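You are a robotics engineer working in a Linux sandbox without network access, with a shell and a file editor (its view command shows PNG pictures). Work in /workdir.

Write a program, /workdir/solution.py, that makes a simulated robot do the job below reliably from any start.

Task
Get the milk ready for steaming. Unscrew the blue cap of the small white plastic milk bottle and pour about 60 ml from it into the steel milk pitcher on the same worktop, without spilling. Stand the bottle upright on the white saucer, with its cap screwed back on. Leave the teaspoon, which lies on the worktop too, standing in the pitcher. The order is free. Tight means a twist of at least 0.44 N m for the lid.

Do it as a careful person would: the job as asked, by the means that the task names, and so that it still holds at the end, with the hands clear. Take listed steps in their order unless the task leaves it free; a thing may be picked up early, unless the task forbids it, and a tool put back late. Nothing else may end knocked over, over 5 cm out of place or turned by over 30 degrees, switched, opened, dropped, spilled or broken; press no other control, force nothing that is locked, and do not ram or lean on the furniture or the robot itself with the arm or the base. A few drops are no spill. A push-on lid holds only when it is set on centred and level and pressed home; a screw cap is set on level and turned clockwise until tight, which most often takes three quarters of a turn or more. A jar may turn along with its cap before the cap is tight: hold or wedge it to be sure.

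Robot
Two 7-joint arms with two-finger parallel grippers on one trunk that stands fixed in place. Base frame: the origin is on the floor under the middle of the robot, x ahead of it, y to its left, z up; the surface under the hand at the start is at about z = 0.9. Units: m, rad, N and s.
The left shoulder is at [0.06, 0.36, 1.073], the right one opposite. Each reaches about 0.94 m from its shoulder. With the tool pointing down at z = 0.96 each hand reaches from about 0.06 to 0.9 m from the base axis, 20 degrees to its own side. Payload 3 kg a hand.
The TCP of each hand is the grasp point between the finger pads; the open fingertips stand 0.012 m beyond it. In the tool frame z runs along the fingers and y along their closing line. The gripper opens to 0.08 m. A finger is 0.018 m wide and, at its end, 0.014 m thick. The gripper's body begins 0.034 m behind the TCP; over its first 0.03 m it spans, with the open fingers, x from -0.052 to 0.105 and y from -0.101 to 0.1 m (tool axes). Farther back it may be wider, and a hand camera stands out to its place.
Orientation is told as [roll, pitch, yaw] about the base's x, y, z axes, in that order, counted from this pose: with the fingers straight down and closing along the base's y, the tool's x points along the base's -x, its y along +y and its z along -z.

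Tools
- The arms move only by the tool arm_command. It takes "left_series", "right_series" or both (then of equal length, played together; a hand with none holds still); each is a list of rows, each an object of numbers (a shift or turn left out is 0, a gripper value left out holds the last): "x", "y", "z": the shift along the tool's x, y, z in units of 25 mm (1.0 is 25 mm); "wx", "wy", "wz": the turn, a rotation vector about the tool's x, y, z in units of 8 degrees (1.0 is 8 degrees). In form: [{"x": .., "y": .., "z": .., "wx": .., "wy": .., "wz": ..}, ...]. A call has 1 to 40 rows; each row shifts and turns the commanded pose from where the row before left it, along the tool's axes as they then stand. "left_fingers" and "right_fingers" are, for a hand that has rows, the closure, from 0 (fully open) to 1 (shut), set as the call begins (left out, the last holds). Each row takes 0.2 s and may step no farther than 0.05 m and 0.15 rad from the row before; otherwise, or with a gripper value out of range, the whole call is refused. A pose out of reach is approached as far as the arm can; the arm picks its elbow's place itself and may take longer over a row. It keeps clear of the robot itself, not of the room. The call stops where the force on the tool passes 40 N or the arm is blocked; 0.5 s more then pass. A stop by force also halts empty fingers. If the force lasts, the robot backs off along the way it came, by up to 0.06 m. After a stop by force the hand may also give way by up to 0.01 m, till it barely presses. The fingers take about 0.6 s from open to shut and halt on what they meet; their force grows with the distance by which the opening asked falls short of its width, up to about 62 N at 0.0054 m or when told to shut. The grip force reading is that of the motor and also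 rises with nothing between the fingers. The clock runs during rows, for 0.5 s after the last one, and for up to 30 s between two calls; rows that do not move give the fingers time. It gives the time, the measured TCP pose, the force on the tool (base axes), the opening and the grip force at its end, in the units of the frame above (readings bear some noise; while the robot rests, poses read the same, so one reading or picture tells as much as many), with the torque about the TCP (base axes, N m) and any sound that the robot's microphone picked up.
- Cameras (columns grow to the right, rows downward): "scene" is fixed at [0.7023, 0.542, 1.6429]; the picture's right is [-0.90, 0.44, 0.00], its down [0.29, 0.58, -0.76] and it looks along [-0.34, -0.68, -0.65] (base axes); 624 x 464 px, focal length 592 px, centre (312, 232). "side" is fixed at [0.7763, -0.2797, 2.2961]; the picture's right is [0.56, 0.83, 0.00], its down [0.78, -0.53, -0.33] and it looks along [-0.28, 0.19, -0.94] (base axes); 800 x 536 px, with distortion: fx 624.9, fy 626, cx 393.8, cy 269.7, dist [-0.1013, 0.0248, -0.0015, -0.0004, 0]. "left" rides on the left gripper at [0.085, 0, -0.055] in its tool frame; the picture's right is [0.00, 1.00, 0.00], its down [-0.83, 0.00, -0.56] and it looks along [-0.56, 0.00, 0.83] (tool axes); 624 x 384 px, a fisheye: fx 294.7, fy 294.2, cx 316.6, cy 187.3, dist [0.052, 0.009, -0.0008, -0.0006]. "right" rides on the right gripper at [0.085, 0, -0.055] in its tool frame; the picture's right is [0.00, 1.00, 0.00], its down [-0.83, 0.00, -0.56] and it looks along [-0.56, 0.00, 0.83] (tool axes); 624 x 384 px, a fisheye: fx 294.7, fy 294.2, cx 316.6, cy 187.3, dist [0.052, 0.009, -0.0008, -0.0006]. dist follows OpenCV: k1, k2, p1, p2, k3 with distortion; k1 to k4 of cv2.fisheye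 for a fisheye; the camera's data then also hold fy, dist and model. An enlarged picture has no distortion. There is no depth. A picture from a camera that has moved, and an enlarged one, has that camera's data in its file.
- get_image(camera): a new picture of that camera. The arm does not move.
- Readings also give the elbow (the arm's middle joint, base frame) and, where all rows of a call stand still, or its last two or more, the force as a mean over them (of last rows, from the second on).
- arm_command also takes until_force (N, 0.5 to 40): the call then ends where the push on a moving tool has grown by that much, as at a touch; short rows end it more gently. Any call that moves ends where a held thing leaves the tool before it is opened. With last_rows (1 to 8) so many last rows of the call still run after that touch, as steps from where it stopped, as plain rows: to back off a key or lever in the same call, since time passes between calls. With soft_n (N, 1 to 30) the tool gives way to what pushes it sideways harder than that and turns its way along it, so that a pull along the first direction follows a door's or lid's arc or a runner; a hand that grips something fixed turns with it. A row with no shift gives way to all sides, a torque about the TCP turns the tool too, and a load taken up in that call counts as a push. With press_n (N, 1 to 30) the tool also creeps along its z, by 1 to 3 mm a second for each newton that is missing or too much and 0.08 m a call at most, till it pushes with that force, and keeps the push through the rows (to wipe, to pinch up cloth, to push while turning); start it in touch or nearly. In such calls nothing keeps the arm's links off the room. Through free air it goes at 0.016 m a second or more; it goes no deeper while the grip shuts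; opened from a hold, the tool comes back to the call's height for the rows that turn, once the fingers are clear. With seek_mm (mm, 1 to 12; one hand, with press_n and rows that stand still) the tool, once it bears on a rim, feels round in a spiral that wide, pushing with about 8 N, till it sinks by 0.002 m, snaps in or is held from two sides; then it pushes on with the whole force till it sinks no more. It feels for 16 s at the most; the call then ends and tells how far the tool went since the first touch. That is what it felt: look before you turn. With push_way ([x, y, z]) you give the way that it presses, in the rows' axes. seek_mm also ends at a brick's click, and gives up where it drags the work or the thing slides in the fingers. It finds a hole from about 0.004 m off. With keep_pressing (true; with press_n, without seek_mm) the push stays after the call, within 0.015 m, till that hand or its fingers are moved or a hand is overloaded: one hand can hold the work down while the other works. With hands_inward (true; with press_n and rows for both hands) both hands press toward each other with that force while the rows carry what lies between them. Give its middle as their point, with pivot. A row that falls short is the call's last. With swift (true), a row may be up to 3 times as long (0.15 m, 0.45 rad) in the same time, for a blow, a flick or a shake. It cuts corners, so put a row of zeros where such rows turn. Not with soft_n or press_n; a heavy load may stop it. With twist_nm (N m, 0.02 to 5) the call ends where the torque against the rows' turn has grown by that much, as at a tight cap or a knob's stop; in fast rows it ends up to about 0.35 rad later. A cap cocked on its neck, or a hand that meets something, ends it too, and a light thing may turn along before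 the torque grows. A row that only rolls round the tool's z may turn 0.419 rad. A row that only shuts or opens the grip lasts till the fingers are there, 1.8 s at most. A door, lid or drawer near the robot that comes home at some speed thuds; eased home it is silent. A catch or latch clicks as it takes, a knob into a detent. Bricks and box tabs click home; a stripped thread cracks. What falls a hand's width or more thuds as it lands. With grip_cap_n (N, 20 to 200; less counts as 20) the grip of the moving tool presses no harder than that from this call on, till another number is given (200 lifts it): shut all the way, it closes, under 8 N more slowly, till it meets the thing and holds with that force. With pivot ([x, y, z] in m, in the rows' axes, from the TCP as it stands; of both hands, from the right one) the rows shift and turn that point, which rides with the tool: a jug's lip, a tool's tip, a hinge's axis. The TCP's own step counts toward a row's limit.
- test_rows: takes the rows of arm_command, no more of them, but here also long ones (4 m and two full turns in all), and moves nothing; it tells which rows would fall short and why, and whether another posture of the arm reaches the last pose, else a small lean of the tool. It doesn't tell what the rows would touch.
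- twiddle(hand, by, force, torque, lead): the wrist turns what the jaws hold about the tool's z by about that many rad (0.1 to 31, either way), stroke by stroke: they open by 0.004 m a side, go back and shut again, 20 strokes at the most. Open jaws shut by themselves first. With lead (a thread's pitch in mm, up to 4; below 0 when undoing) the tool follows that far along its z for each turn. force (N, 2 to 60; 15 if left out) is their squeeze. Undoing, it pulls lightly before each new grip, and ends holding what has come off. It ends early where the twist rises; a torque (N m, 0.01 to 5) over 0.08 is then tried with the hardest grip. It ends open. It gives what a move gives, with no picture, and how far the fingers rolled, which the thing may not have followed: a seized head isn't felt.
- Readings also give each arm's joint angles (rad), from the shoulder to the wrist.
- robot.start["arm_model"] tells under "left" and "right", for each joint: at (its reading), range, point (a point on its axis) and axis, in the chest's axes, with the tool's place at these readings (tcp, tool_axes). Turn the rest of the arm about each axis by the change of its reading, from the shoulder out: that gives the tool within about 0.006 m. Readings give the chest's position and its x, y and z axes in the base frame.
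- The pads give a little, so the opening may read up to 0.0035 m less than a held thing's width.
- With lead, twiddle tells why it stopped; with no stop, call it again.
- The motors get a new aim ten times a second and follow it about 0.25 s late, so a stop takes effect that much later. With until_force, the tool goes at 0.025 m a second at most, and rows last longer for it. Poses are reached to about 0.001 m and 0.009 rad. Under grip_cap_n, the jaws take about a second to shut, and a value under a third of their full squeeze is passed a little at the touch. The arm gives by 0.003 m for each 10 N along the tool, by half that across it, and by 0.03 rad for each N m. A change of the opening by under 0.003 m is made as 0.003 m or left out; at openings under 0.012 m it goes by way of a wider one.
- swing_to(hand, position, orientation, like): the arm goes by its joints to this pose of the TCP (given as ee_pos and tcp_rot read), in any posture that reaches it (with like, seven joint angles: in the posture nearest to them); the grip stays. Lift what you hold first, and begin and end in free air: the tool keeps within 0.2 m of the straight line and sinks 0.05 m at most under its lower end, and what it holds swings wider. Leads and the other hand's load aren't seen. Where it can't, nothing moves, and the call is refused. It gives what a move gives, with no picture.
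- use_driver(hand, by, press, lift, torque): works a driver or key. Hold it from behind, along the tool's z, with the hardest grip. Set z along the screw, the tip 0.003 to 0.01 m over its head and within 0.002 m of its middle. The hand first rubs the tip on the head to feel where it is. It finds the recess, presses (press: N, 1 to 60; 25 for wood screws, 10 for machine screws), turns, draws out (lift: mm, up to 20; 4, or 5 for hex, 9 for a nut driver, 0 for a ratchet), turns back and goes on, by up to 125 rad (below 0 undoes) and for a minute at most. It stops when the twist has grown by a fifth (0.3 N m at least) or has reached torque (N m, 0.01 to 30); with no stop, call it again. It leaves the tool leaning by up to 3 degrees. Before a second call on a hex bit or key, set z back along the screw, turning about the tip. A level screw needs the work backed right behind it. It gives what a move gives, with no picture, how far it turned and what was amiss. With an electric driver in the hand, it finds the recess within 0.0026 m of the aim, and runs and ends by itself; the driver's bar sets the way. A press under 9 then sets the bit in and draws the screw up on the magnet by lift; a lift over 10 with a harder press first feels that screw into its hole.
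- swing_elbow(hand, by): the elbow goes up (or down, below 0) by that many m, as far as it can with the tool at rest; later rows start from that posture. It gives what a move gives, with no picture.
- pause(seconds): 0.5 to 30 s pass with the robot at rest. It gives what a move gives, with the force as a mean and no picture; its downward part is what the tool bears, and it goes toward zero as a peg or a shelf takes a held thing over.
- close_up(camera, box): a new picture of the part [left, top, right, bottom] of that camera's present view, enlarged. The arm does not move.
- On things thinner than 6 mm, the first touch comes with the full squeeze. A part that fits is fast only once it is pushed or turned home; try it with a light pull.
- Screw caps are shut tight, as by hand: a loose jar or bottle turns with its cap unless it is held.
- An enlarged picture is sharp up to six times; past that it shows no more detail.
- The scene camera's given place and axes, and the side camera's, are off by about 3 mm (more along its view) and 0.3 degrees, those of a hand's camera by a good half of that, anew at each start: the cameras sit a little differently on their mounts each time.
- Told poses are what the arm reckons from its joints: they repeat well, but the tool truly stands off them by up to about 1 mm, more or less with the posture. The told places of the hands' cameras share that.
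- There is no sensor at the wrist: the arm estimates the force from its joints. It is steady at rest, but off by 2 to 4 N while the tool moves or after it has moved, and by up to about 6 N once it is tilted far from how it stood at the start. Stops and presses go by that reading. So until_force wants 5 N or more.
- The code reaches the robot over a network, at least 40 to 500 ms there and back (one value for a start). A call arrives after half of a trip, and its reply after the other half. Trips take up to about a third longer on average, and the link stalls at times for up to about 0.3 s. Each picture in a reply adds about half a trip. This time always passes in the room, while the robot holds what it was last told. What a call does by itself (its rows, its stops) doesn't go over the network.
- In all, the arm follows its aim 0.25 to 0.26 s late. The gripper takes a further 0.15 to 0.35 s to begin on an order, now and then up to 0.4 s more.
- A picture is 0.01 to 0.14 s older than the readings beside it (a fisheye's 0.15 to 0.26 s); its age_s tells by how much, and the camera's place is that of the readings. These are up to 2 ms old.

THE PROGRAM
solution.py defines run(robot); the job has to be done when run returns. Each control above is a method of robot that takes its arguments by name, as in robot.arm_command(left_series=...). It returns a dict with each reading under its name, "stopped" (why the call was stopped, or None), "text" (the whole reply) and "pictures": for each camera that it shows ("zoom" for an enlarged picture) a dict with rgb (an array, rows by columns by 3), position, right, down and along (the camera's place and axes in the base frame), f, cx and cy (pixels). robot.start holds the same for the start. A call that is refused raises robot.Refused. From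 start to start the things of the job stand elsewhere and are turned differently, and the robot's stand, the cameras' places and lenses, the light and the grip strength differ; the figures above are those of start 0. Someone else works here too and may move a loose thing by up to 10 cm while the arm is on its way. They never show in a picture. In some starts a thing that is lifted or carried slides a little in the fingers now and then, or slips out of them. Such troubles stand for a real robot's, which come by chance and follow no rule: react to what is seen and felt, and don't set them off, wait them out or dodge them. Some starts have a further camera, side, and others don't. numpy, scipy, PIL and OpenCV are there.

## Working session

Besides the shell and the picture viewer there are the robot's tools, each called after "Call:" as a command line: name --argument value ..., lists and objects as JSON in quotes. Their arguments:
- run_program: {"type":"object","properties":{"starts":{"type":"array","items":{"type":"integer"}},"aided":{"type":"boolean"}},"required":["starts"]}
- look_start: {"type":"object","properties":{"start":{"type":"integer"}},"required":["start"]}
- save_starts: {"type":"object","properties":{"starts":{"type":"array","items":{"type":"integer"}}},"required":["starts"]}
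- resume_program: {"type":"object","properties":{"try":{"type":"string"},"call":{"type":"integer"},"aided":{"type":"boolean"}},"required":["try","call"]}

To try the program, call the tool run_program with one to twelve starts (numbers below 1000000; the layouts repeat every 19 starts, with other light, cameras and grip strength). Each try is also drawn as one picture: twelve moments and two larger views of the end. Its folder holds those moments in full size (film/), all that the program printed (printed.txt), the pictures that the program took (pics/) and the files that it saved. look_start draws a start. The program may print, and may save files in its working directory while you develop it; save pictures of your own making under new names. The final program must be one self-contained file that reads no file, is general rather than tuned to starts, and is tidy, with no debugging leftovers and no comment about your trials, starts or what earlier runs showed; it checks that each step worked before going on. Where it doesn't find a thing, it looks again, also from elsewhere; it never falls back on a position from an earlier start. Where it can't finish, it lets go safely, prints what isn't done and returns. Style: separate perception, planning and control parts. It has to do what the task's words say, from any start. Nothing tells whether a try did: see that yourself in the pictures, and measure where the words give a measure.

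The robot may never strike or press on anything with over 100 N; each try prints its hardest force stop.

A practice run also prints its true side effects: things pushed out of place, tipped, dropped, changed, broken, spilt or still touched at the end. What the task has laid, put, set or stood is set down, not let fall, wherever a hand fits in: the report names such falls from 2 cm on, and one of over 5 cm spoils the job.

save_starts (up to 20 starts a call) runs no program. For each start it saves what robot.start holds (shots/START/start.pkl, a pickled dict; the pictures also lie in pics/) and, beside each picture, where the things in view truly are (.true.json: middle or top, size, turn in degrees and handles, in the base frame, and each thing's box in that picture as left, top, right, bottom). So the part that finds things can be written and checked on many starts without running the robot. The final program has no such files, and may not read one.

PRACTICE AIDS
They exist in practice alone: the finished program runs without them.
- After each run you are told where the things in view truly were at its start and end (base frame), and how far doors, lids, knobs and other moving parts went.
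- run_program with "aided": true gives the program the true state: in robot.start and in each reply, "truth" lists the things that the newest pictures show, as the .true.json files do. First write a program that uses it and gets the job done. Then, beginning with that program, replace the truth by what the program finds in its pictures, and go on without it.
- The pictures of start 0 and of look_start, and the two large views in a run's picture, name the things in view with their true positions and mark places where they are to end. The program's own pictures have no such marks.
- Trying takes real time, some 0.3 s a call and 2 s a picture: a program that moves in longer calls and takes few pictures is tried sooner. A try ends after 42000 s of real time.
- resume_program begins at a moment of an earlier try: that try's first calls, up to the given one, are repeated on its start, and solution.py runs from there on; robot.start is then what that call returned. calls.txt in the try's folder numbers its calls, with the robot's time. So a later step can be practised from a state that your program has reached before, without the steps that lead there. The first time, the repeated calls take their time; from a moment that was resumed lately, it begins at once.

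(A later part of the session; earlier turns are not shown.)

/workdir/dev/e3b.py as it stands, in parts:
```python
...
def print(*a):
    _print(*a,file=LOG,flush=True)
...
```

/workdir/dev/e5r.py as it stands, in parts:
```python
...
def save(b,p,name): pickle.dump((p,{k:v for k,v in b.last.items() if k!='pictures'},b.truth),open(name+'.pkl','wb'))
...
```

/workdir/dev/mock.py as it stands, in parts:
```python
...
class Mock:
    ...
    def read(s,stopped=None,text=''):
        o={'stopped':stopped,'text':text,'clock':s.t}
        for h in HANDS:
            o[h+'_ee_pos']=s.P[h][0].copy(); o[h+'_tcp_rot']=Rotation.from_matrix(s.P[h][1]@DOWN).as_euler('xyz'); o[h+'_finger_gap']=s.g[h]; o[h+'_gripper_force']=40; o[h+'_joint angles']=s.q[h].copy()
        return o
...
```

View /workdir/dev/out/a.png

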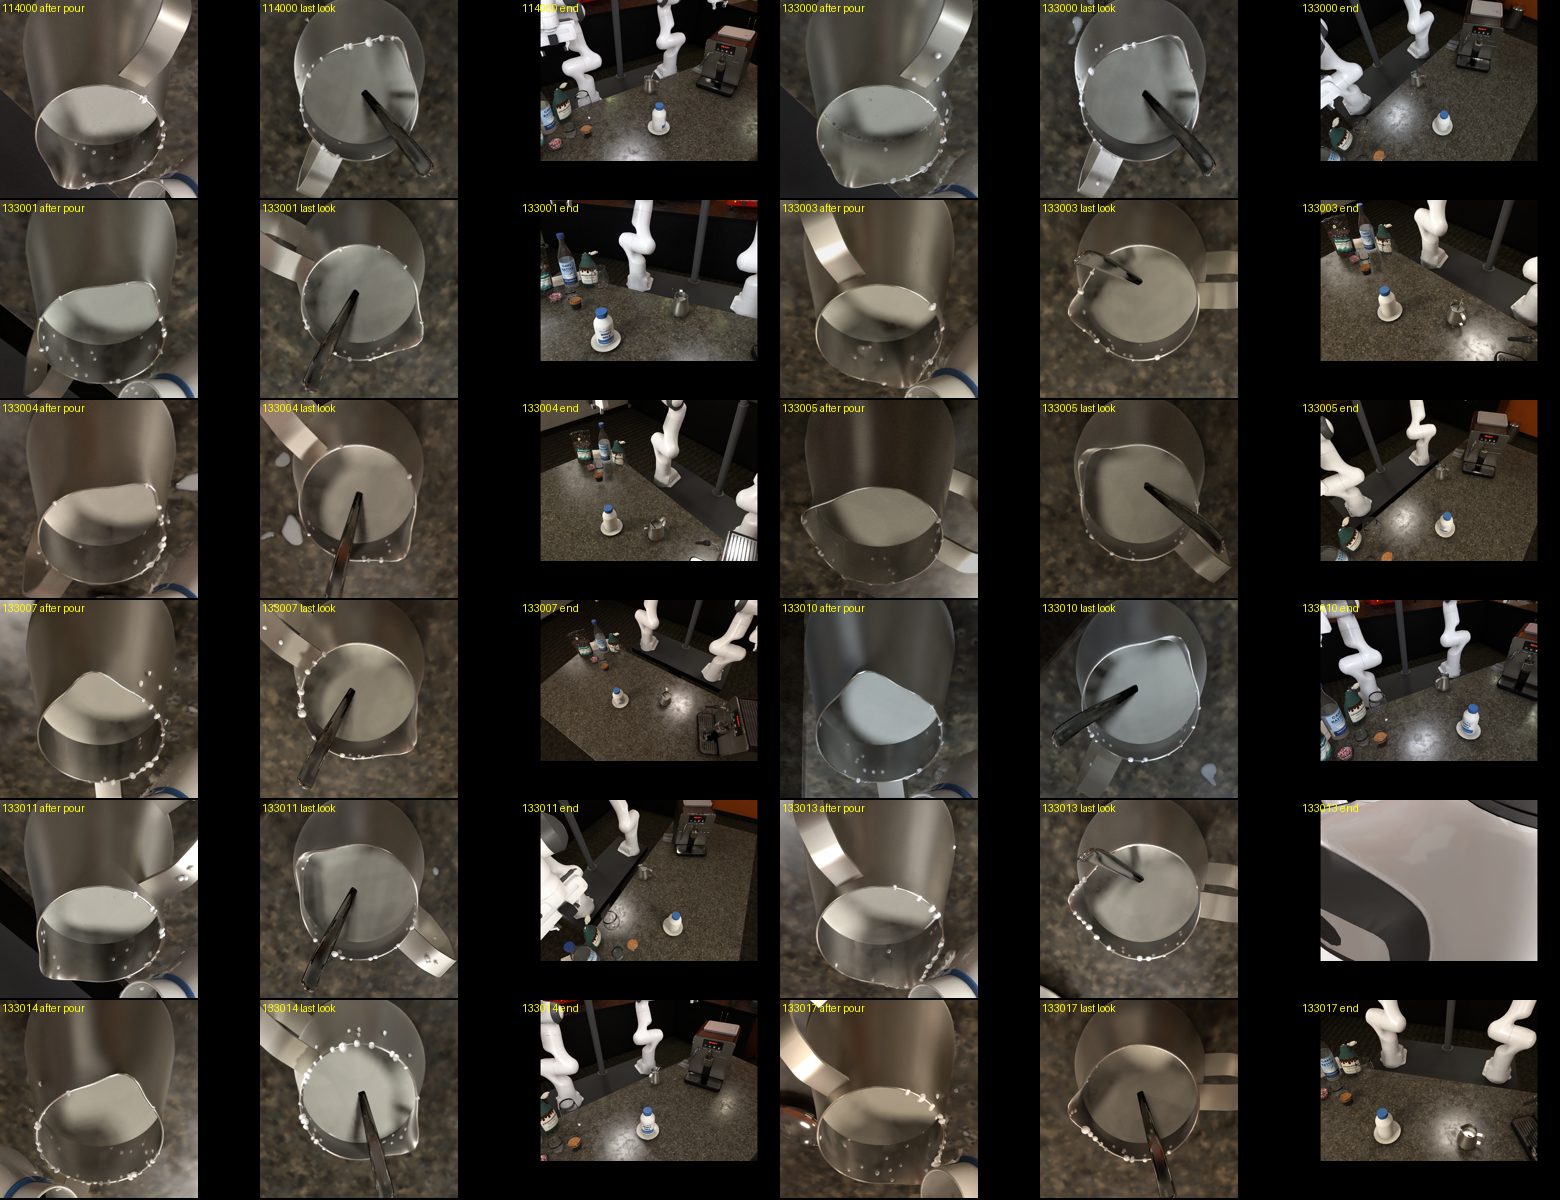

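View /workdir/dev/out/c.png

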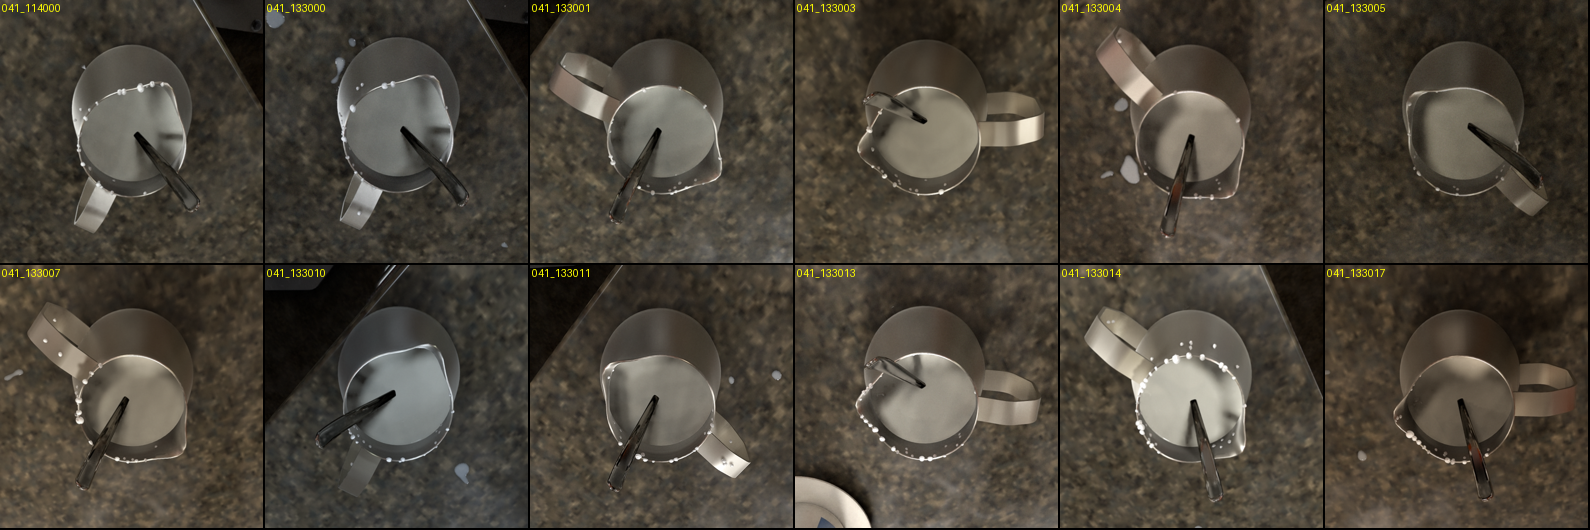

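View /workdir/runs/041_start133013/film.png

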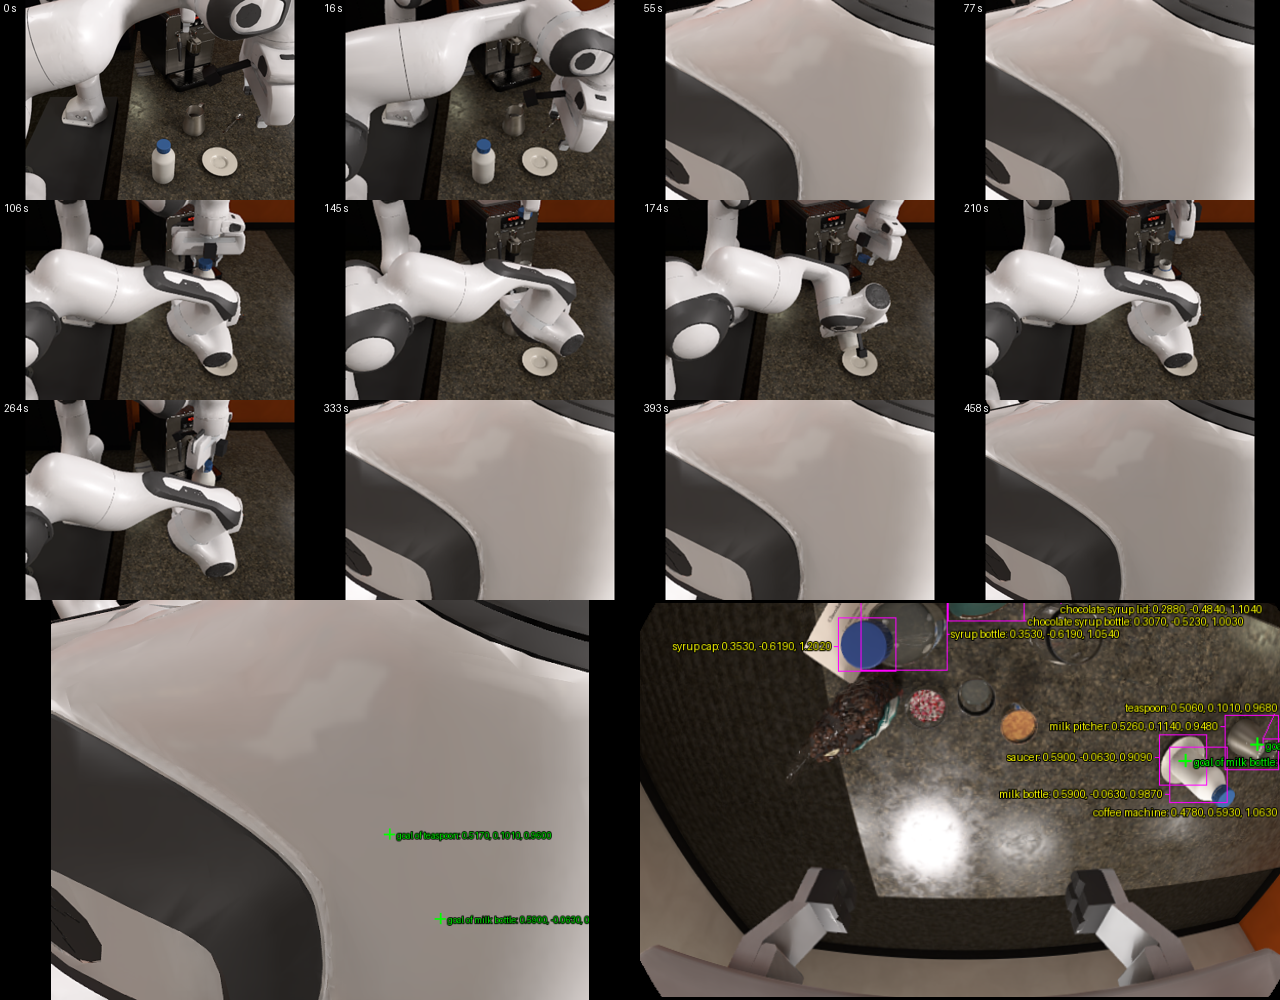

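```bash
cd /workdir/runs; ls 041_start133001 041_start133001/film; for s in 133001 133005 133007; do echo "== $s"; grep -n -i "left the tool" 041_start$s/calls.txt | cut -c1-260; done; echo; head -5 041_start133001/calls.txt | cut -c1-250; echo; for d in 041_*; do echo "$d: $(grep -n twiddle $d/calls.txt | cut -c1-200 | tr '\n' '|')"; done; cat ../dev/slips2.py | head -30; grep -n "def screw\|def tighten\|def close_bottle\|def cap_bottle" ../solution.py
```

```text
041_start133001:
calls.txt
film
film.png
pics
printed.txt
solution.py

041_start133001/film:
00_0s.png
01_16s.png
02_62s.png
03_81s.png
04_97s.png
05_133s.png
06_179s.png
07_229s.png
08_287s.png
09_337s.png
10_422s.png
11_473s.png
== 133001
== 133005
== 133007

1 2.5 s arm_command
2 4.9 s arm_command
3 5.2 s get_image
4 5.5 s close_up
5 6.0 s get_image

041_start114000: 48:48 116.0 s twiddle|117:117 220.8 s twiddle|
041_start133000: 48:48 130.1 s twiddle|102:102 250.0 s twiddle|
041_start133001: 72:72 156.5 s twiddle|138:138 272.6 s twiddle|
041_start133003: 48:48 119.3 s twiddle|105:105 219.8 s twiddle|
041_start133004: 48:48 119.5 s twiddle|103:103 212.7 s twiddle|
041_start133005: 48:48 118.1 s twiddle|105:105 221.9 s twiddle|
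041_start133007: 66:66 140.2 s twiddle|122:122 241.7 s twiddle|
041_start133010: 48:48 114.8 s twiddle|109:109 219.6 s twiddle|
041_start133011: 48:48 125.4 s twiddle|112:112 245.1 s twiddle|
041_start133013: 48:48 129.2 s twiddle|105:105 249.8 s twiddle|
041_start133014: 48:48 122.4 s twiddle|108:108 232.3 s twiddle|
041_start133017: 48:48 117.8 s twiddle|115:115 233.5 s twiddle|
import glob,re,numpy as np
n=0
for f in sorted(glob.glob('/workdir/runs/0*/log.txt')):
    L=open(f).read().split('\n'); full=any('survey' in l for l in L[:40]); n+=full; ev=[]
    for i,l in enumerate(L):
        if 'left the tool' in l and re.match(r'\d+ t=',l):
            T=[x.strip() for x in L[i+1:i+40] if x.strip().startswith('T ') and 'lid' not in x][:1]
            m=re.search(r'\| ([lr]) (\[[^\]]*\])',l); r=re.search(r'row (\d+)',l); k=re.search(r"(left|right): (\d+)",l)
            ev.append(f"{' '.join(l.split()[:3])} {m[1]}{m[2]} row {r and r[1]}/{k and k[2]} -> {T}")
    if ev: print(f.split('/')[3],*ev,sep='\n    ')
print(n)
1619:    def tighten(self, least_roll):
1627:    def screw_cap_on(self):
1649:    def close_bottle(self):
```

```bash
cd /workdir; sed -n 1600,1665p solution.py; python3 - <<'E'
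import glob
from PIL import Image, ImageDraw
sheet=Image.new('RGB',(6*300,6*225))
for r,s in enumerate((133001,133005,133007)):
    for k,f in enumerate(sorted(glob.glob(f'runs/041_start{s}/film/*.png'))):
        im=Image.open(f).convert('RGB'); im.thumbnail((298,223)); ImageDraw.Draw(im).text((2,2),f'{s} {f.split("/")[-1]}',fill='yellow')
        sheet.paste(im,(k%6*300,(2*r+k//6)*225))
sheet.save('dev/out/slips041.png')
E
for s in 133001 133005 133007; do echo "== $s"; awk '{printf "%s:%s:%s ", $1,$2,substr($4,1,3)}' runs/041_start$s/calls.txt; echo; done
```

```text
            if cap_shows(body.look('left'), self.lip()):
                self.places.pop('cap', None)
                self.grip_top()
            else:
                self.places.setdefault('cap', np.r_[at_height(MEETING, TABLE), 0])
                self.in_doubt.add('cap')
                self.hold_bottle_aside()
                self.lift('cap', 'left')
        if body.holds('left') == 'bottle':
            self.unscrew()

    def open_bottle(self):
        self.raise_fallen_bottle()
        if self.body.holds('right') != 'body':
            self.bring_bottle('left', at_height(MEETING, TABLE))
            self.hand_over()
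        self.take_cap()
        self.view_bottle()

    def tighten(self, least_roll):
        """Turns the cap, by at least so much, until it is tight; then takes hold of it."""
        self.body.hold['left'] = None
        reply = self.body.twiddle('left', by=14.0, force=30, torque=0.65, lead=3)
        if 'rose to the torque' not in reply['text'] or reply['fingers rolled'] < least_roll:
            raise Trouble('the cap did not run down its thread')
        self.shut_on_top()

    def screw_cap_on(self):
        body = self.body
        self.open_bottle()
        self.view_bottle()
        seat = body.hold['left'].pose_for(self.lip() + 0.006 * Z, 0)
        body.move('left', shifted(seat, 0.04 * Z), shifted(seat, 0.016 * Z), pace=0.6)
        body.touch('left', shifted(seat, -0.008 * Z), 6.0)
        if body.pose('left')[2] > seat[2] + 0.004:
            body.play({'left': [body.pose('left')] * 5}, press_n=8, seek_mm=4)
        self.tighten(2.5)
        grip_is_shallow = body.hold['left'].origin[2] > 0.003
        if grip_is_shallow:
            self.grip_top()
            self.tighten(0)
        pose = body.pose('left')
        if not body.touch('left', shifted(pose, 0.015 * Z), 8.0):
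            body.hold['left'] = Hold('cap', pose, *body.hold['left'].place(pose))
            body.move('left', shifted(pose, 0.04 * Z), pace=0.4)
            raise Trouble('the cap did not stand a light pull')
        self.cap_is_tight = True
        body.move('left', pose)

    def close_bottle(self):
        if not self.cap_is_tight:
            self.screw_cap_on()

    def stand_bottle(self):
        body, saucer = self.body, self.places['saucer']
        hand = 'left' if self.planner.cap_pitch('left', saucer) == 0 else 'right'
        self.raise_fallen_bottle()
        self.hand_back()
        self.bring_bottle(hand, saucer)
        self.put_down(self.approach('saucer', lambda: self.planner.settings(
            hand, body.hold[hand], [(self.places['saucer'][:3] + SAUCER_FLOOR * Z, 0)]), hand))
        self.find('bottle', hand)
        if apart(self.places['bottle'], self.places['saucer']) > 0.015:
            raise Trouble('the bottle does not stand in the middle of the saucer')

    # ---- pouring
== 133001
1:2.5:arm 2:4.9:arm 3:5.2:get 4:5.5:clo 5:6.0:get 6:6.4:clo 7:10.5:arm 8:10.8:get 9:11.2:get 10:14.9:arm 11:15.1:get 12:15.6:clo 13:16.1:get 14:16.5:clo 15:21.0:arm 16:21.3:get 17:21.7:get 18:26.8:arm 19:27.1:get 20:27.5:clo 21:27.9:get 22:28.4:clo 23:54.4:arm 24:54.8:tes 25:58.7:arm 26:59.0:get 27:59.4:clo 28:61.7:arm 29:63.5:arm 30:63.8:get 31:64.2:clo 32:68.1:arm 33:71.9:arm 34:73.7:arm 35:74.0:get 36:74.3:clo 37:74.9:tes 38:75.4:tes 39:78.3:arm 40:80.6:pau 41:82.5:arm 42:82.8:tes 43:85.6:arm 44:85.9:get 45:86.3:clo 46:86.8:clo 47:87.3:tes 48:89.3:arm 49:91.6:arm 50:91.9:get 51:92.3:clo 52:94.3:arm 53:96.1:arm 54:96.3:get 55:96.7:clo 56:100.7:arm 57:104.4:arm 58:106.2:arm 59:106.4:get 60:106.8:clo 61:107.4:tes 62:107.8:tes 63:113.4:arm 64:113.7:get 65:114.1:clo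 66:115.7:arm 67:116.7:arm 68:125.5:arm 69:127.1:arm 70:129.5:arm 71:132.8:arm 72:156.5:twi 73:158.2:arm 74:162.5:arm 75:162.8:get 76:163.2:clo 77:163.7:get 78:164.1:clo 79:166.8:arm 80:167.7:tes 81:170.9:arm 82:171.3:tes 83:178.9:arm 84:179.2:get 85:179.6:clo 86:183.5:arm 87:183.7:get 88:184.2:clo 89:184.6:get 90:185.1:clo 91:187.2:arm 92:187.6:clo 93:189.6:arm 94:189.9:clo 95:191.2:arm 96:191.4:clo 97:192.8:arm 98:193.1:clo 99:194.4:arm 100:194.6:clo 101:196.0:arm 102:196.2:clo 103:197.6:arm 104:197.8:clo 105:199.1:arm 106:199.4:clo 107:200.7:arm 108:201.0:clo 109:202.3:arm 110:202.6:clo 111:203.9:arm 112:204.2:clo 113:205.5:arm 114:205.7:clo 115:207.1:arm 116:207.4:clo 117:208.7:arm 118:208.9:clo 119:210.3:arm 120:210.6:clo 121:213.3:arm 122:213.6:clo 123:216.9:arm 124:220.5:arm 125:228.7:arm 126:232.5:arm 127:234.4:arm 128:234.7:get 129:235.1:clo 130:235.9:get 131:236.3:clo 132:236.9:get 133:237.2:clo 134:237.9:get 135:238.2:clo 136:240.9:arm 137:244.5:arm 138:272.6:twi 139:276.1:arm 140:276.4:get 141:276.8:clo 142:278.9:arm 143:280.2:arm 144:283.2:arm 145:285.3:arm 146:287.3:arm 147:296.1:arm 148:297.6:arm 149:298.1:tes 150:298.6:tes 151:303.0:arm 152:303.2:get 153:303.6:clo 154:305.7:arm 155:308.0:arm 156:310.2:arm 157:311.8:arm 158:318.8:arm 159:319.1:tes 160:323.7:arm 161:324.0:get 162:324.4:clo 163:326.7:arm 164:328.5:arm 165:328.8:get 166:329.2:clo 167:333.1:arm 168:336.9:arm 169:338.5:arm 170:340.8:pau 171:342.8:arm 172:343.1:tes 173:344.5:arm 174:344.7:get 175:345.1:clo 176:345.6:tes 177:347.2:arm 178:349.6:arm 179:349.8:get 180:350.2:clo 181:352.2:arm 182:354.0:arm 183:354.3:get 184:354.7:clo 185:358.6:arm 186:362.2:arm 187:363.9:arm 188:364.2:get 189:364.6:clo 190:365.2:tes 191:365.7:tes 192:369.5:arm 193:369.9:get 194:370.2:clo 195:370.8:get 196:371.2:clo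 197:373.0:arm 198:373.2:get 199:373.7:clo 200:375.2:arm 201:377.2:arm 202:379.3:arm 203:380.9:arm 204:381.2:tes 205:383.1:arm 206:383.4:get 207:383.8:clo 208:389.0:arm 209:389.3:tes 210:389.7:tes 211:396.7:arm 212:396.9:get 213:397.3:clo 214:400.1:arm 215:402.5:arm 216:402.8:get 217:403.2:clo 218:407.2:arm 219:408.5:arm 220:411.5:arm 221:413.3:arm 222:413.8:tes 223:414.4:tes 224:421.6:arm 225:422.0:tes 226:430.0:arm 227:430.3:get 228:430.7:clo 229:437.3:arm 230:439.8:arm 231:441.8:arm 232:445.2:arm 233:453.3:arm 234:455.1:arm 235:455.4:tes 236:460.6:arm 237:460.9:get 238:461.3:clo 239:461.8:get 240:462.2:clo 241:464.7:pau 242:466.2:swi 243:468.2:arm 244:472.6:arm 
== 133005
1:1.7:arm 2:3.7:arm 3:4.0:get 4:4.4:clo 5:4.8:get 6:5.2:clo 7:9.1:arm 8:9.4:get 9:9.8:get 10:13.5:arm 11:13.8:get 12:14.3:clo 13:14.7:get 14:15.2:clo 15:19.7:arm 16:19.9:get 17:20.3:get 18:25.4:arm 19:25.7:get 20:26.1:clo 21:26.5:get 22:26.8:clo 23:49.2:arm 24:49.5:tes 25:53.7:arm 26:54.0:get 27:54.4:clo 28:56.7:arm 29:58.5:arm 30:58.7:get 31:59.1:clo 32:63.0:arm 33:67.1:arm 34:68.9:arm 35:69.2:get 36:69.6:clo 37:70.1:tes 38:70.6:tes 39:76.2:arm 40:76.5:get 41:76.9:clo 42:78.5:arm 43:79.5:arm 44:88.3:arm 45:89.9:arm 46:92.2:arm 47:95.0:arm 48:118.1:twi 49:119.9:arm 50:124.1:arm 51:124.3:get 52:124.8:clo 53:125.4:get 54:125.8:clo 55:128.5:arm 56:129.4:tes 57:134.1:arm 58:134.5:tes 59:138.9:arm 60:139.1:get 61:139.5:clo 62:143.3:arm 63:143.5:get 64:143.9:clo 65:144.4:get 66:144.9:clo 67:147.0:arm 68:147.3:clo 69:148.6:arm 70:148.9:clo 71:150.2:arm 72:150.5:clo 73:151.8:arm 74:152.1:clo 75:153.4:arm 76:153.7:clo 77:155.0:arm 78:155.2:clo 79:156.6:arm 80:156.9:clo 81:158.2:arm 82:158.5:clo 83:159.8:arm 84:160.1:clo 85:161.4:arm 86:161.7:clo 87:164.8:arm 88:165.0:clo 89:167.7:arm 90:171.3:arm 91:176.3:arm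 92:180.6:arm 93:182.6:arm 94:182.9:get 95:183.2:clo 96:183.8:get 97:184.2:clo 98:185.9:arm 99:186.2:get 100:186.5:clo 101:187.1:get 102:187.5:clo 103:190.2:arm 104:193.7:arm 105:221.9:twi 106:225.5:arm 107:225.7:get 108:226.1:clo 109:228.1:arm 110:229.5:arm 111:231.7:arm 112:234.7:arm 113:236.6:arm 114:245.4:arm 115:247.0:arm 116:247.4:tes 117:248.0:tes 118:254.9:arm 119:255.2:get 120:255.6:clo 121:257.6:arm 122:259.9:arm 123:262.1:arm 124:263.7:arm 125:270.8:arm 126:271.2:tes 127:275.5:arm 128:275.8:get 129:276.2:clo 130:278.5:arm 131:280.4:arm 132:280.6:get 133:281.0:clo 134:285.0:arm 135:288.5:arm 136:290.3:arm 137:290.6:get 138:291.0:clo 139:291.6:tes 140:292.1:tes 141:295.9:arm 142:296.2:get 143:296.6:clo 144:297.1:get 145:297.5:clo 146:299.2:arm 147:299.5:get 148:299.9:clo 149:301.5:arm 150:303.2:arm 151:305.4:arm 152:307.0:arm 153:307.2:tes 154:309.2:arm 155:309.5:get 156:309.9:clo 157:315.4:arm 158:315.8:tes 159:316.1:tes 160:324.3:arm 161:324.6:get 162:325.0:clo 163:327.4:arm 164:329.9:arm 165:330.2:get 166:330.6:clo 167:334.9:arm 168:336.2:arm 169:339.2:arm 170:340.9:arm 171:341.5:tes 172:342.2:tes 173:349.9:arm 174:352.2:pau 175:354.2:arm 176:360.9:arm 177:361.2:tes 178:365.8:arm 179:366.1:get 180:366.4:clo 181:367.6:clo 182:373.2:arm 183:373.6:tes 184:374.0:tes 185:380.6:arm 186:381.0:get 187:381.4:clo 188:384.2:arm 189:386.6:arm 190:386.9:get 191:387.3:clo 192:391.5:arm 193:392.9:arm 194:395.8:arm 195:397.6:arm 196:398.1:tes 197:398.8:tes 198:402.4:arm 199:404.7:pau 200:406.7:arm 201:413.6:arm 202:413.9:tes 203:418.3:arm 204:418.5:get 205:418.9:clo 206:420.0:clo 207:425.6:arm 208:426.0:tes 209:426.3:tes 210:432.0:arm 211:434.4:arm 212:434.8:get 213:435.1:clo 214:437.9:arm 215:440.3:arm 216:440.5:get 217:441.0:clo 218:445.0:arm 219:446.3:arm 220:449.3:arm 221:451.1:arm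 222:451.7:tes 223:452.3:tes 224:461.1:arm 225:463.2:arm 226:463.5:tes 227:471.1:arm 228:471.4:get 229:471.7:clo 230:478.4:arm 231:481.0:arm 232:482.9:arm 233:486.3:arm 234:494.1:arm 235:495.9:arm 236:496.2:tes 237:498.3:swi 238:504.9:arm 239:505.1:get 240:505.7:clo 241:506.2:get 242:506.6:clo 243:509.1:pau 244:510.6:swi 245:512.5:arm 246:515.9:arm 
== 133007
1:1.8:arm 2:3.7:arm 3:3.9:get 4:4.1:clo 5:4.4:get 6:4.6:clo 7:8.4:arm 8:8.5:get 9:8.8:get 10:12.3:arm 11:12.5:get 12:12.8:clo 13:13.0:get 14:13.2:clo 15:17.6:arm 16:17.8:get 17:18.0:get 18:23.0:arm 19:23.1:get 20:23.4:clo 21:23.6:get 22:23.9:clo 23:50.3:arm 24:50.5:tes 25:54.6:arm 26:54.7:get 27:55.0:clo 28:57.0:arm 29:58.6:arm 30:58.8:get 31:59.0:clo 32:62.8:arm 33:66.3:arm 34:68.0:arm 35:70.1:pau 36:72.0:arm 37:72.1:tes 38:73.4:arm 39:73.6:get 40:73.8:clo 41:74.1:tes 42:75.6:arm 43:78.1:arm 44:78.2:get 45:78.5:clo 46:80.2:arm 47:81.9:arm 48:82.1:get 49:82.3:clo 50:86.3:arm 51:89.8:arm 52:91.4:arm 53:91.6:get 54:91.8:clo 55:92.2:tes 56:92.6:tes 57:98.5:arm 58:98.6:get 59:98.9:clo 60:100.4:arm 61:101.2:arm 62:109.9:arm 63:111.4:arm 64:113.6:arm 65:116.3:arm 66:140.2:twi 67:141.9:arm 68:145.9:arm 69:146.1:get 70:146.3:clo 71:146.8:get 72:147.0:clo 73:149.5:arm 74:150.3:tes 75:153.3:arm 76:153.6:tes 77:162.2:arm 78:162.4:get 79:162.6:clo 80:166.2:arm 81:166.4:get 82:166.7:clo 83:166.9:get 84:167.3:clo 85:169.3:arm 86:169.4:clo 87:170.6:arm 88:170.8:clo 89:171.9:arm 90:172.1:clo 91:173.4:arm 92:173.6:clo 93:174.8:arm 94:174.9:clo 95:176.1:arm 96:176.2:clo 97:177.4:arm 98:177.6:clo 99:178.8:arm 100:178.9:clo 101:180.1:arm 102:180.2:clo 103:183.2:arm 104:183.4:clo 105:185.9:arm 106:189.4:arm 107:198.1:arm 108:199.3:arm 109:202.2:arm 110:204.1:arm 111:204.2:get 112:204.5:clo 113:204.9:get 114:205.1:clo 115:206.6:arm 116:206.9:get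 117:207.2:clo 118:207.6:get 119:207.9:clo 120:210.4:arm 121:213.7:arm 122:241.7:twi 123:245.2:arm 124:245.4:get 125:245.6:clo 126:247.5:arm 127:248.8:arm 128:252.0:arm 129:254.1:arm 130:255.9:arm 131:264.6:arm 132:265.9:arm 133:266.1:tes 134:266.5:tes 135:270.2:arm 136:270.3:get 137:270.6:clo 138:272.5:arm 139:274.5:arm 140:277.0:arm 141:278.5:arm 142:284.9:arm 143:285.2:tes 144:290.3:arm 145:290.4:get 146:290.7:clo 147:292.9:arm 148:294.5:arm 149:294.7:get 150:294.9:clo 151:298.7:arm 152:302.2:arm 153:303.8:arm 154:304.0:get 155:304.2:clo 156:304.7:tes 157:305.0:tes 158:307.9:arm 159:310.1:pau 160:311.9:arm 161:312.1:tes 162:313.4:arm 163:313.5:get 164:313.8:clo 165:314.1:clo 166:314.4:tes 167:316.6:arm 168:319.1:arm 169:319.2:get 170:319.5:clo 171:321.2:arm 172:322.9:arm 173:323.1:get 174:323.3:clo 175:327.1:arm 176:330.6:arm 177:332.2:arm 178:332.4:get 179:332.6:clo 180:333.1:tes 181:333.4:tes 182:336.2:arm 183:336.4:get 184:336.6:clo 185:337.0:get 186:337.3:clo 187:338.9:arm 188:339.0:get 189:339.3:clo 190:340.7:arm 191:342.6:arm 192:345.1:arm 193:346.5:arm 194:346.7:tes 195:349.2:arm 196:349.3:get 197:349.6:clo 198:354.8:arm 199:355.4:tes 200:356.1:tes 201:363.6:arm 202:363.7:get 203:363.9:clo 204:366.6:arm 205:368.9:arm 206:369.0:get 207:369.3:clo 208:373.4:arm 209:374.7:arm 210:377.5:arm 211:379.2:arm 212:380.4:tes 213:380.7:tes 214:389.4:arm 215:390.9:arm 216:392.3:arm 217:394.5:arm 218:396.4:arm 219:397.9:arm 220:404.9:arm 221:405.1:tes 222:405.4:tes 223:411.2:arm 224:413.7:arm 225:413.9:get 226:414.1:clo 227:416.6:arm 228:418.8:arm 229:419.0:get 230:419.2:clo 231:423.5:arm 232:424.8:arm 233:427.6:arm 234:429.3:arm 235:429.7:tes 236:430.1:tes 237:437.2:arm 238:437.5:tes 239:443.8:arm 240:443.9:get 241:444.2:clo 242:450.6:arm 243:453.5:arm 244:455.3:arm 245:458.6:arm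 246:464.9:arm 247:466.5:arm 248:466.7:tes 249:471.8:arm 250:471.9:get 251:472.2:clo 252:472.5:get 253:472.7:clo 254:475.1:pau 255:477.0:arm 256:480.8:arm 
```

View /workdir/dev/out/slips041.png

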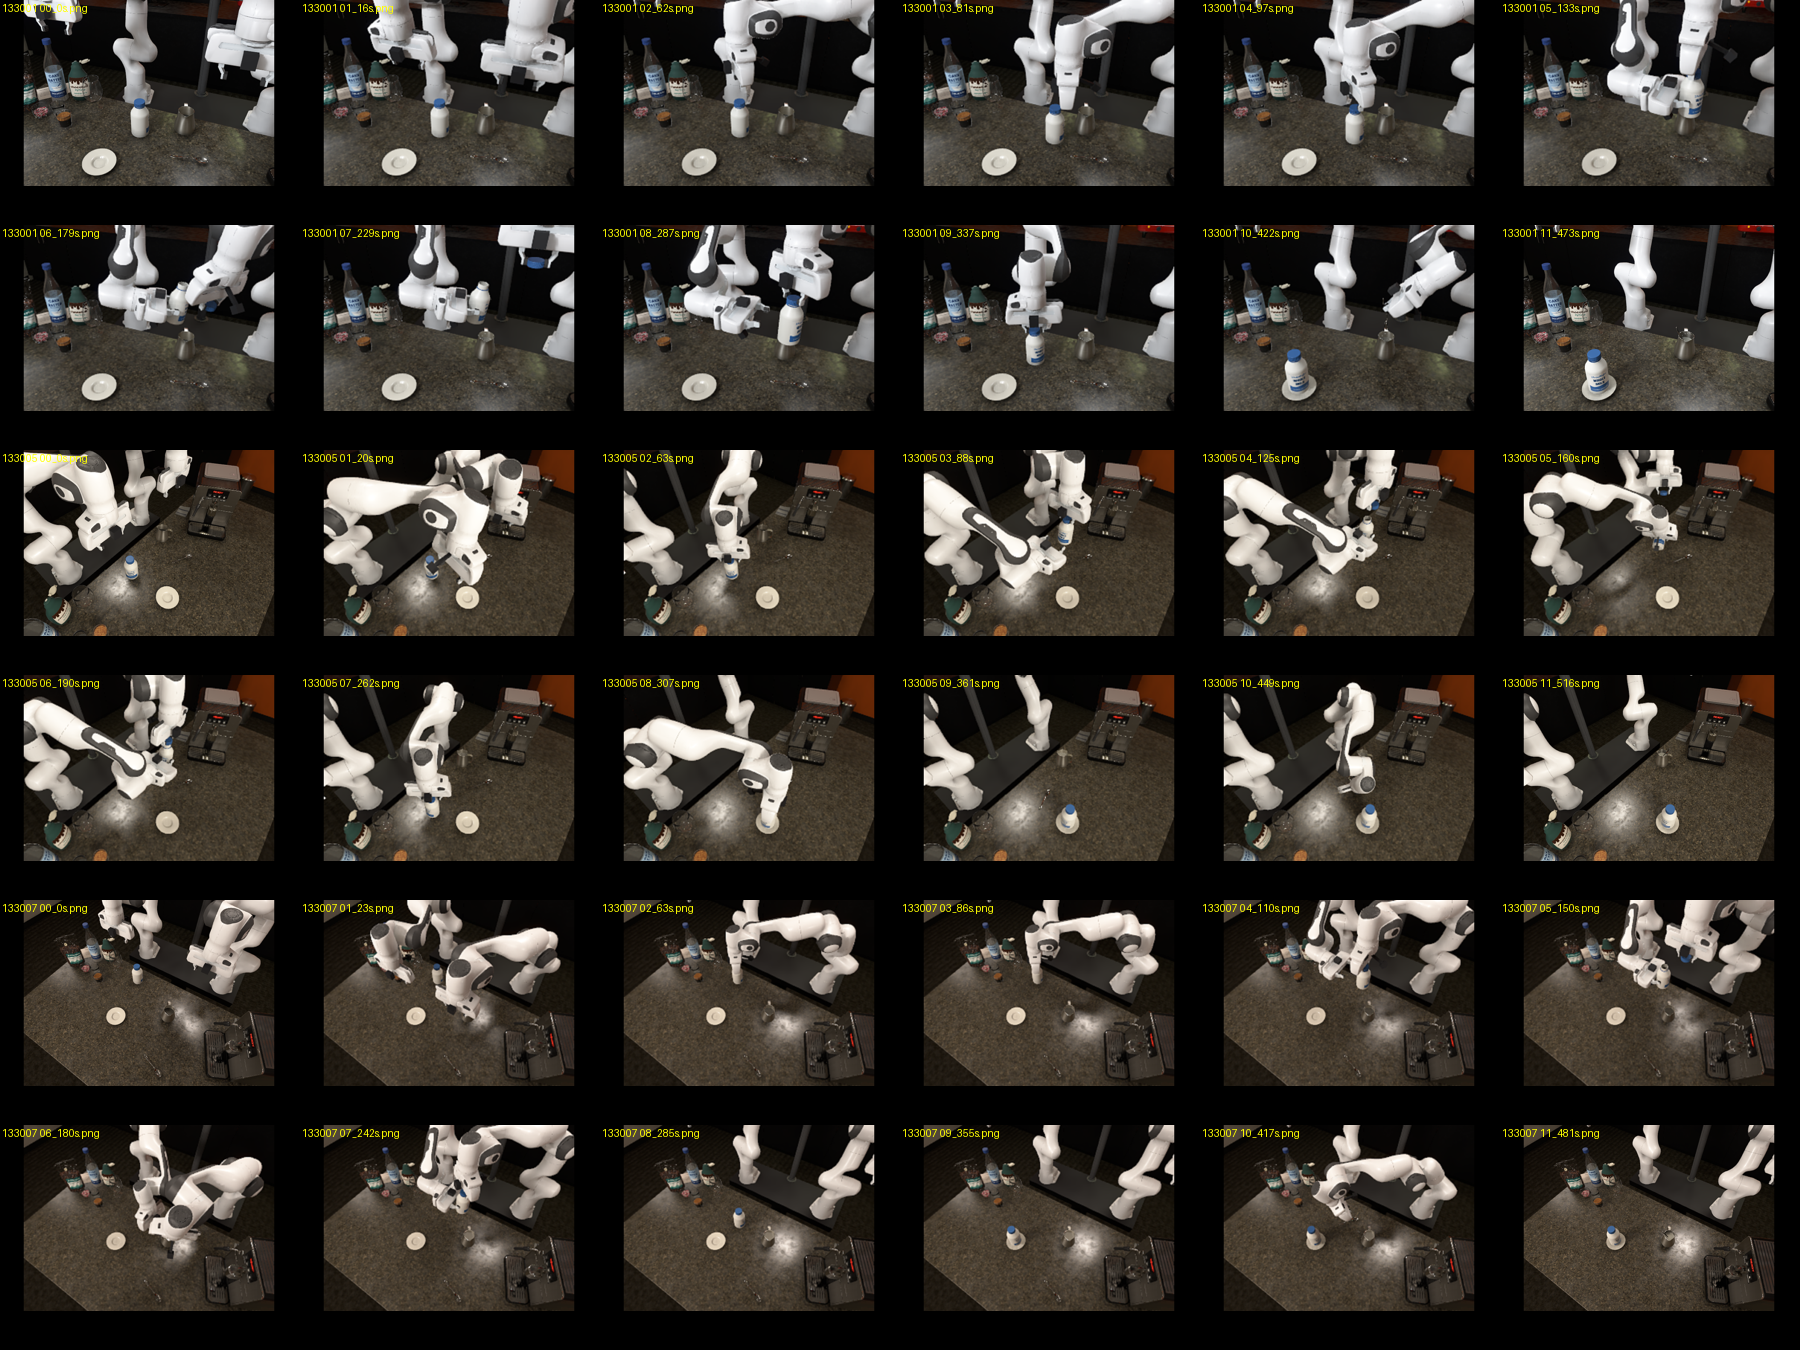

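```bash
cd /workdir; cmp solution.py runs/041_start133013/solution.py && echo "same file as tried"; python3 -c "import ast;ast.parse(open('solution.py').read());print('parses')"; grep -n -i -E "truth|open\(|pickle|\.save|imwrite|np\.load|TODO|debug|trial|start [0-9]|run [0-9]" solution.py; echo "-- imports/prints"; grep -n -E "^import|^from|print\(" solution.py; echo "-- sections"; grep -n -E "^# ?[=-]{3,}|^class |^def run" solution.py
```

```text
same file as tried
parses
-- imports/prints
10:import itertools
12:import cv2
13:import numpy as np
14:from scipy.optimize import least_squares
15:from scipy.spatial.distance import cdist
16:from scipy.spatial.transform import Rotation
1863:                print('Trouble:', trouble)
1891:        print('Not done:', ', '.join(words for _, words in steps))
-- sections
18:# ======================================================================================= geometry
123:# ===================================================================================== perception
129:class View:
180:class Grid:
592:# ======================================================================================= planning
630:class Hold:
666:class Room:
696:class Arm:
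794:class Option:
826:class Planner:
1068:class Dosing:
1089:# ======================================================================================== control
1091:class Trouble(Exception):
1095:class Body:
1235:# ============================================================================================ job
1249:class Job:
1881:def run(robot):
```

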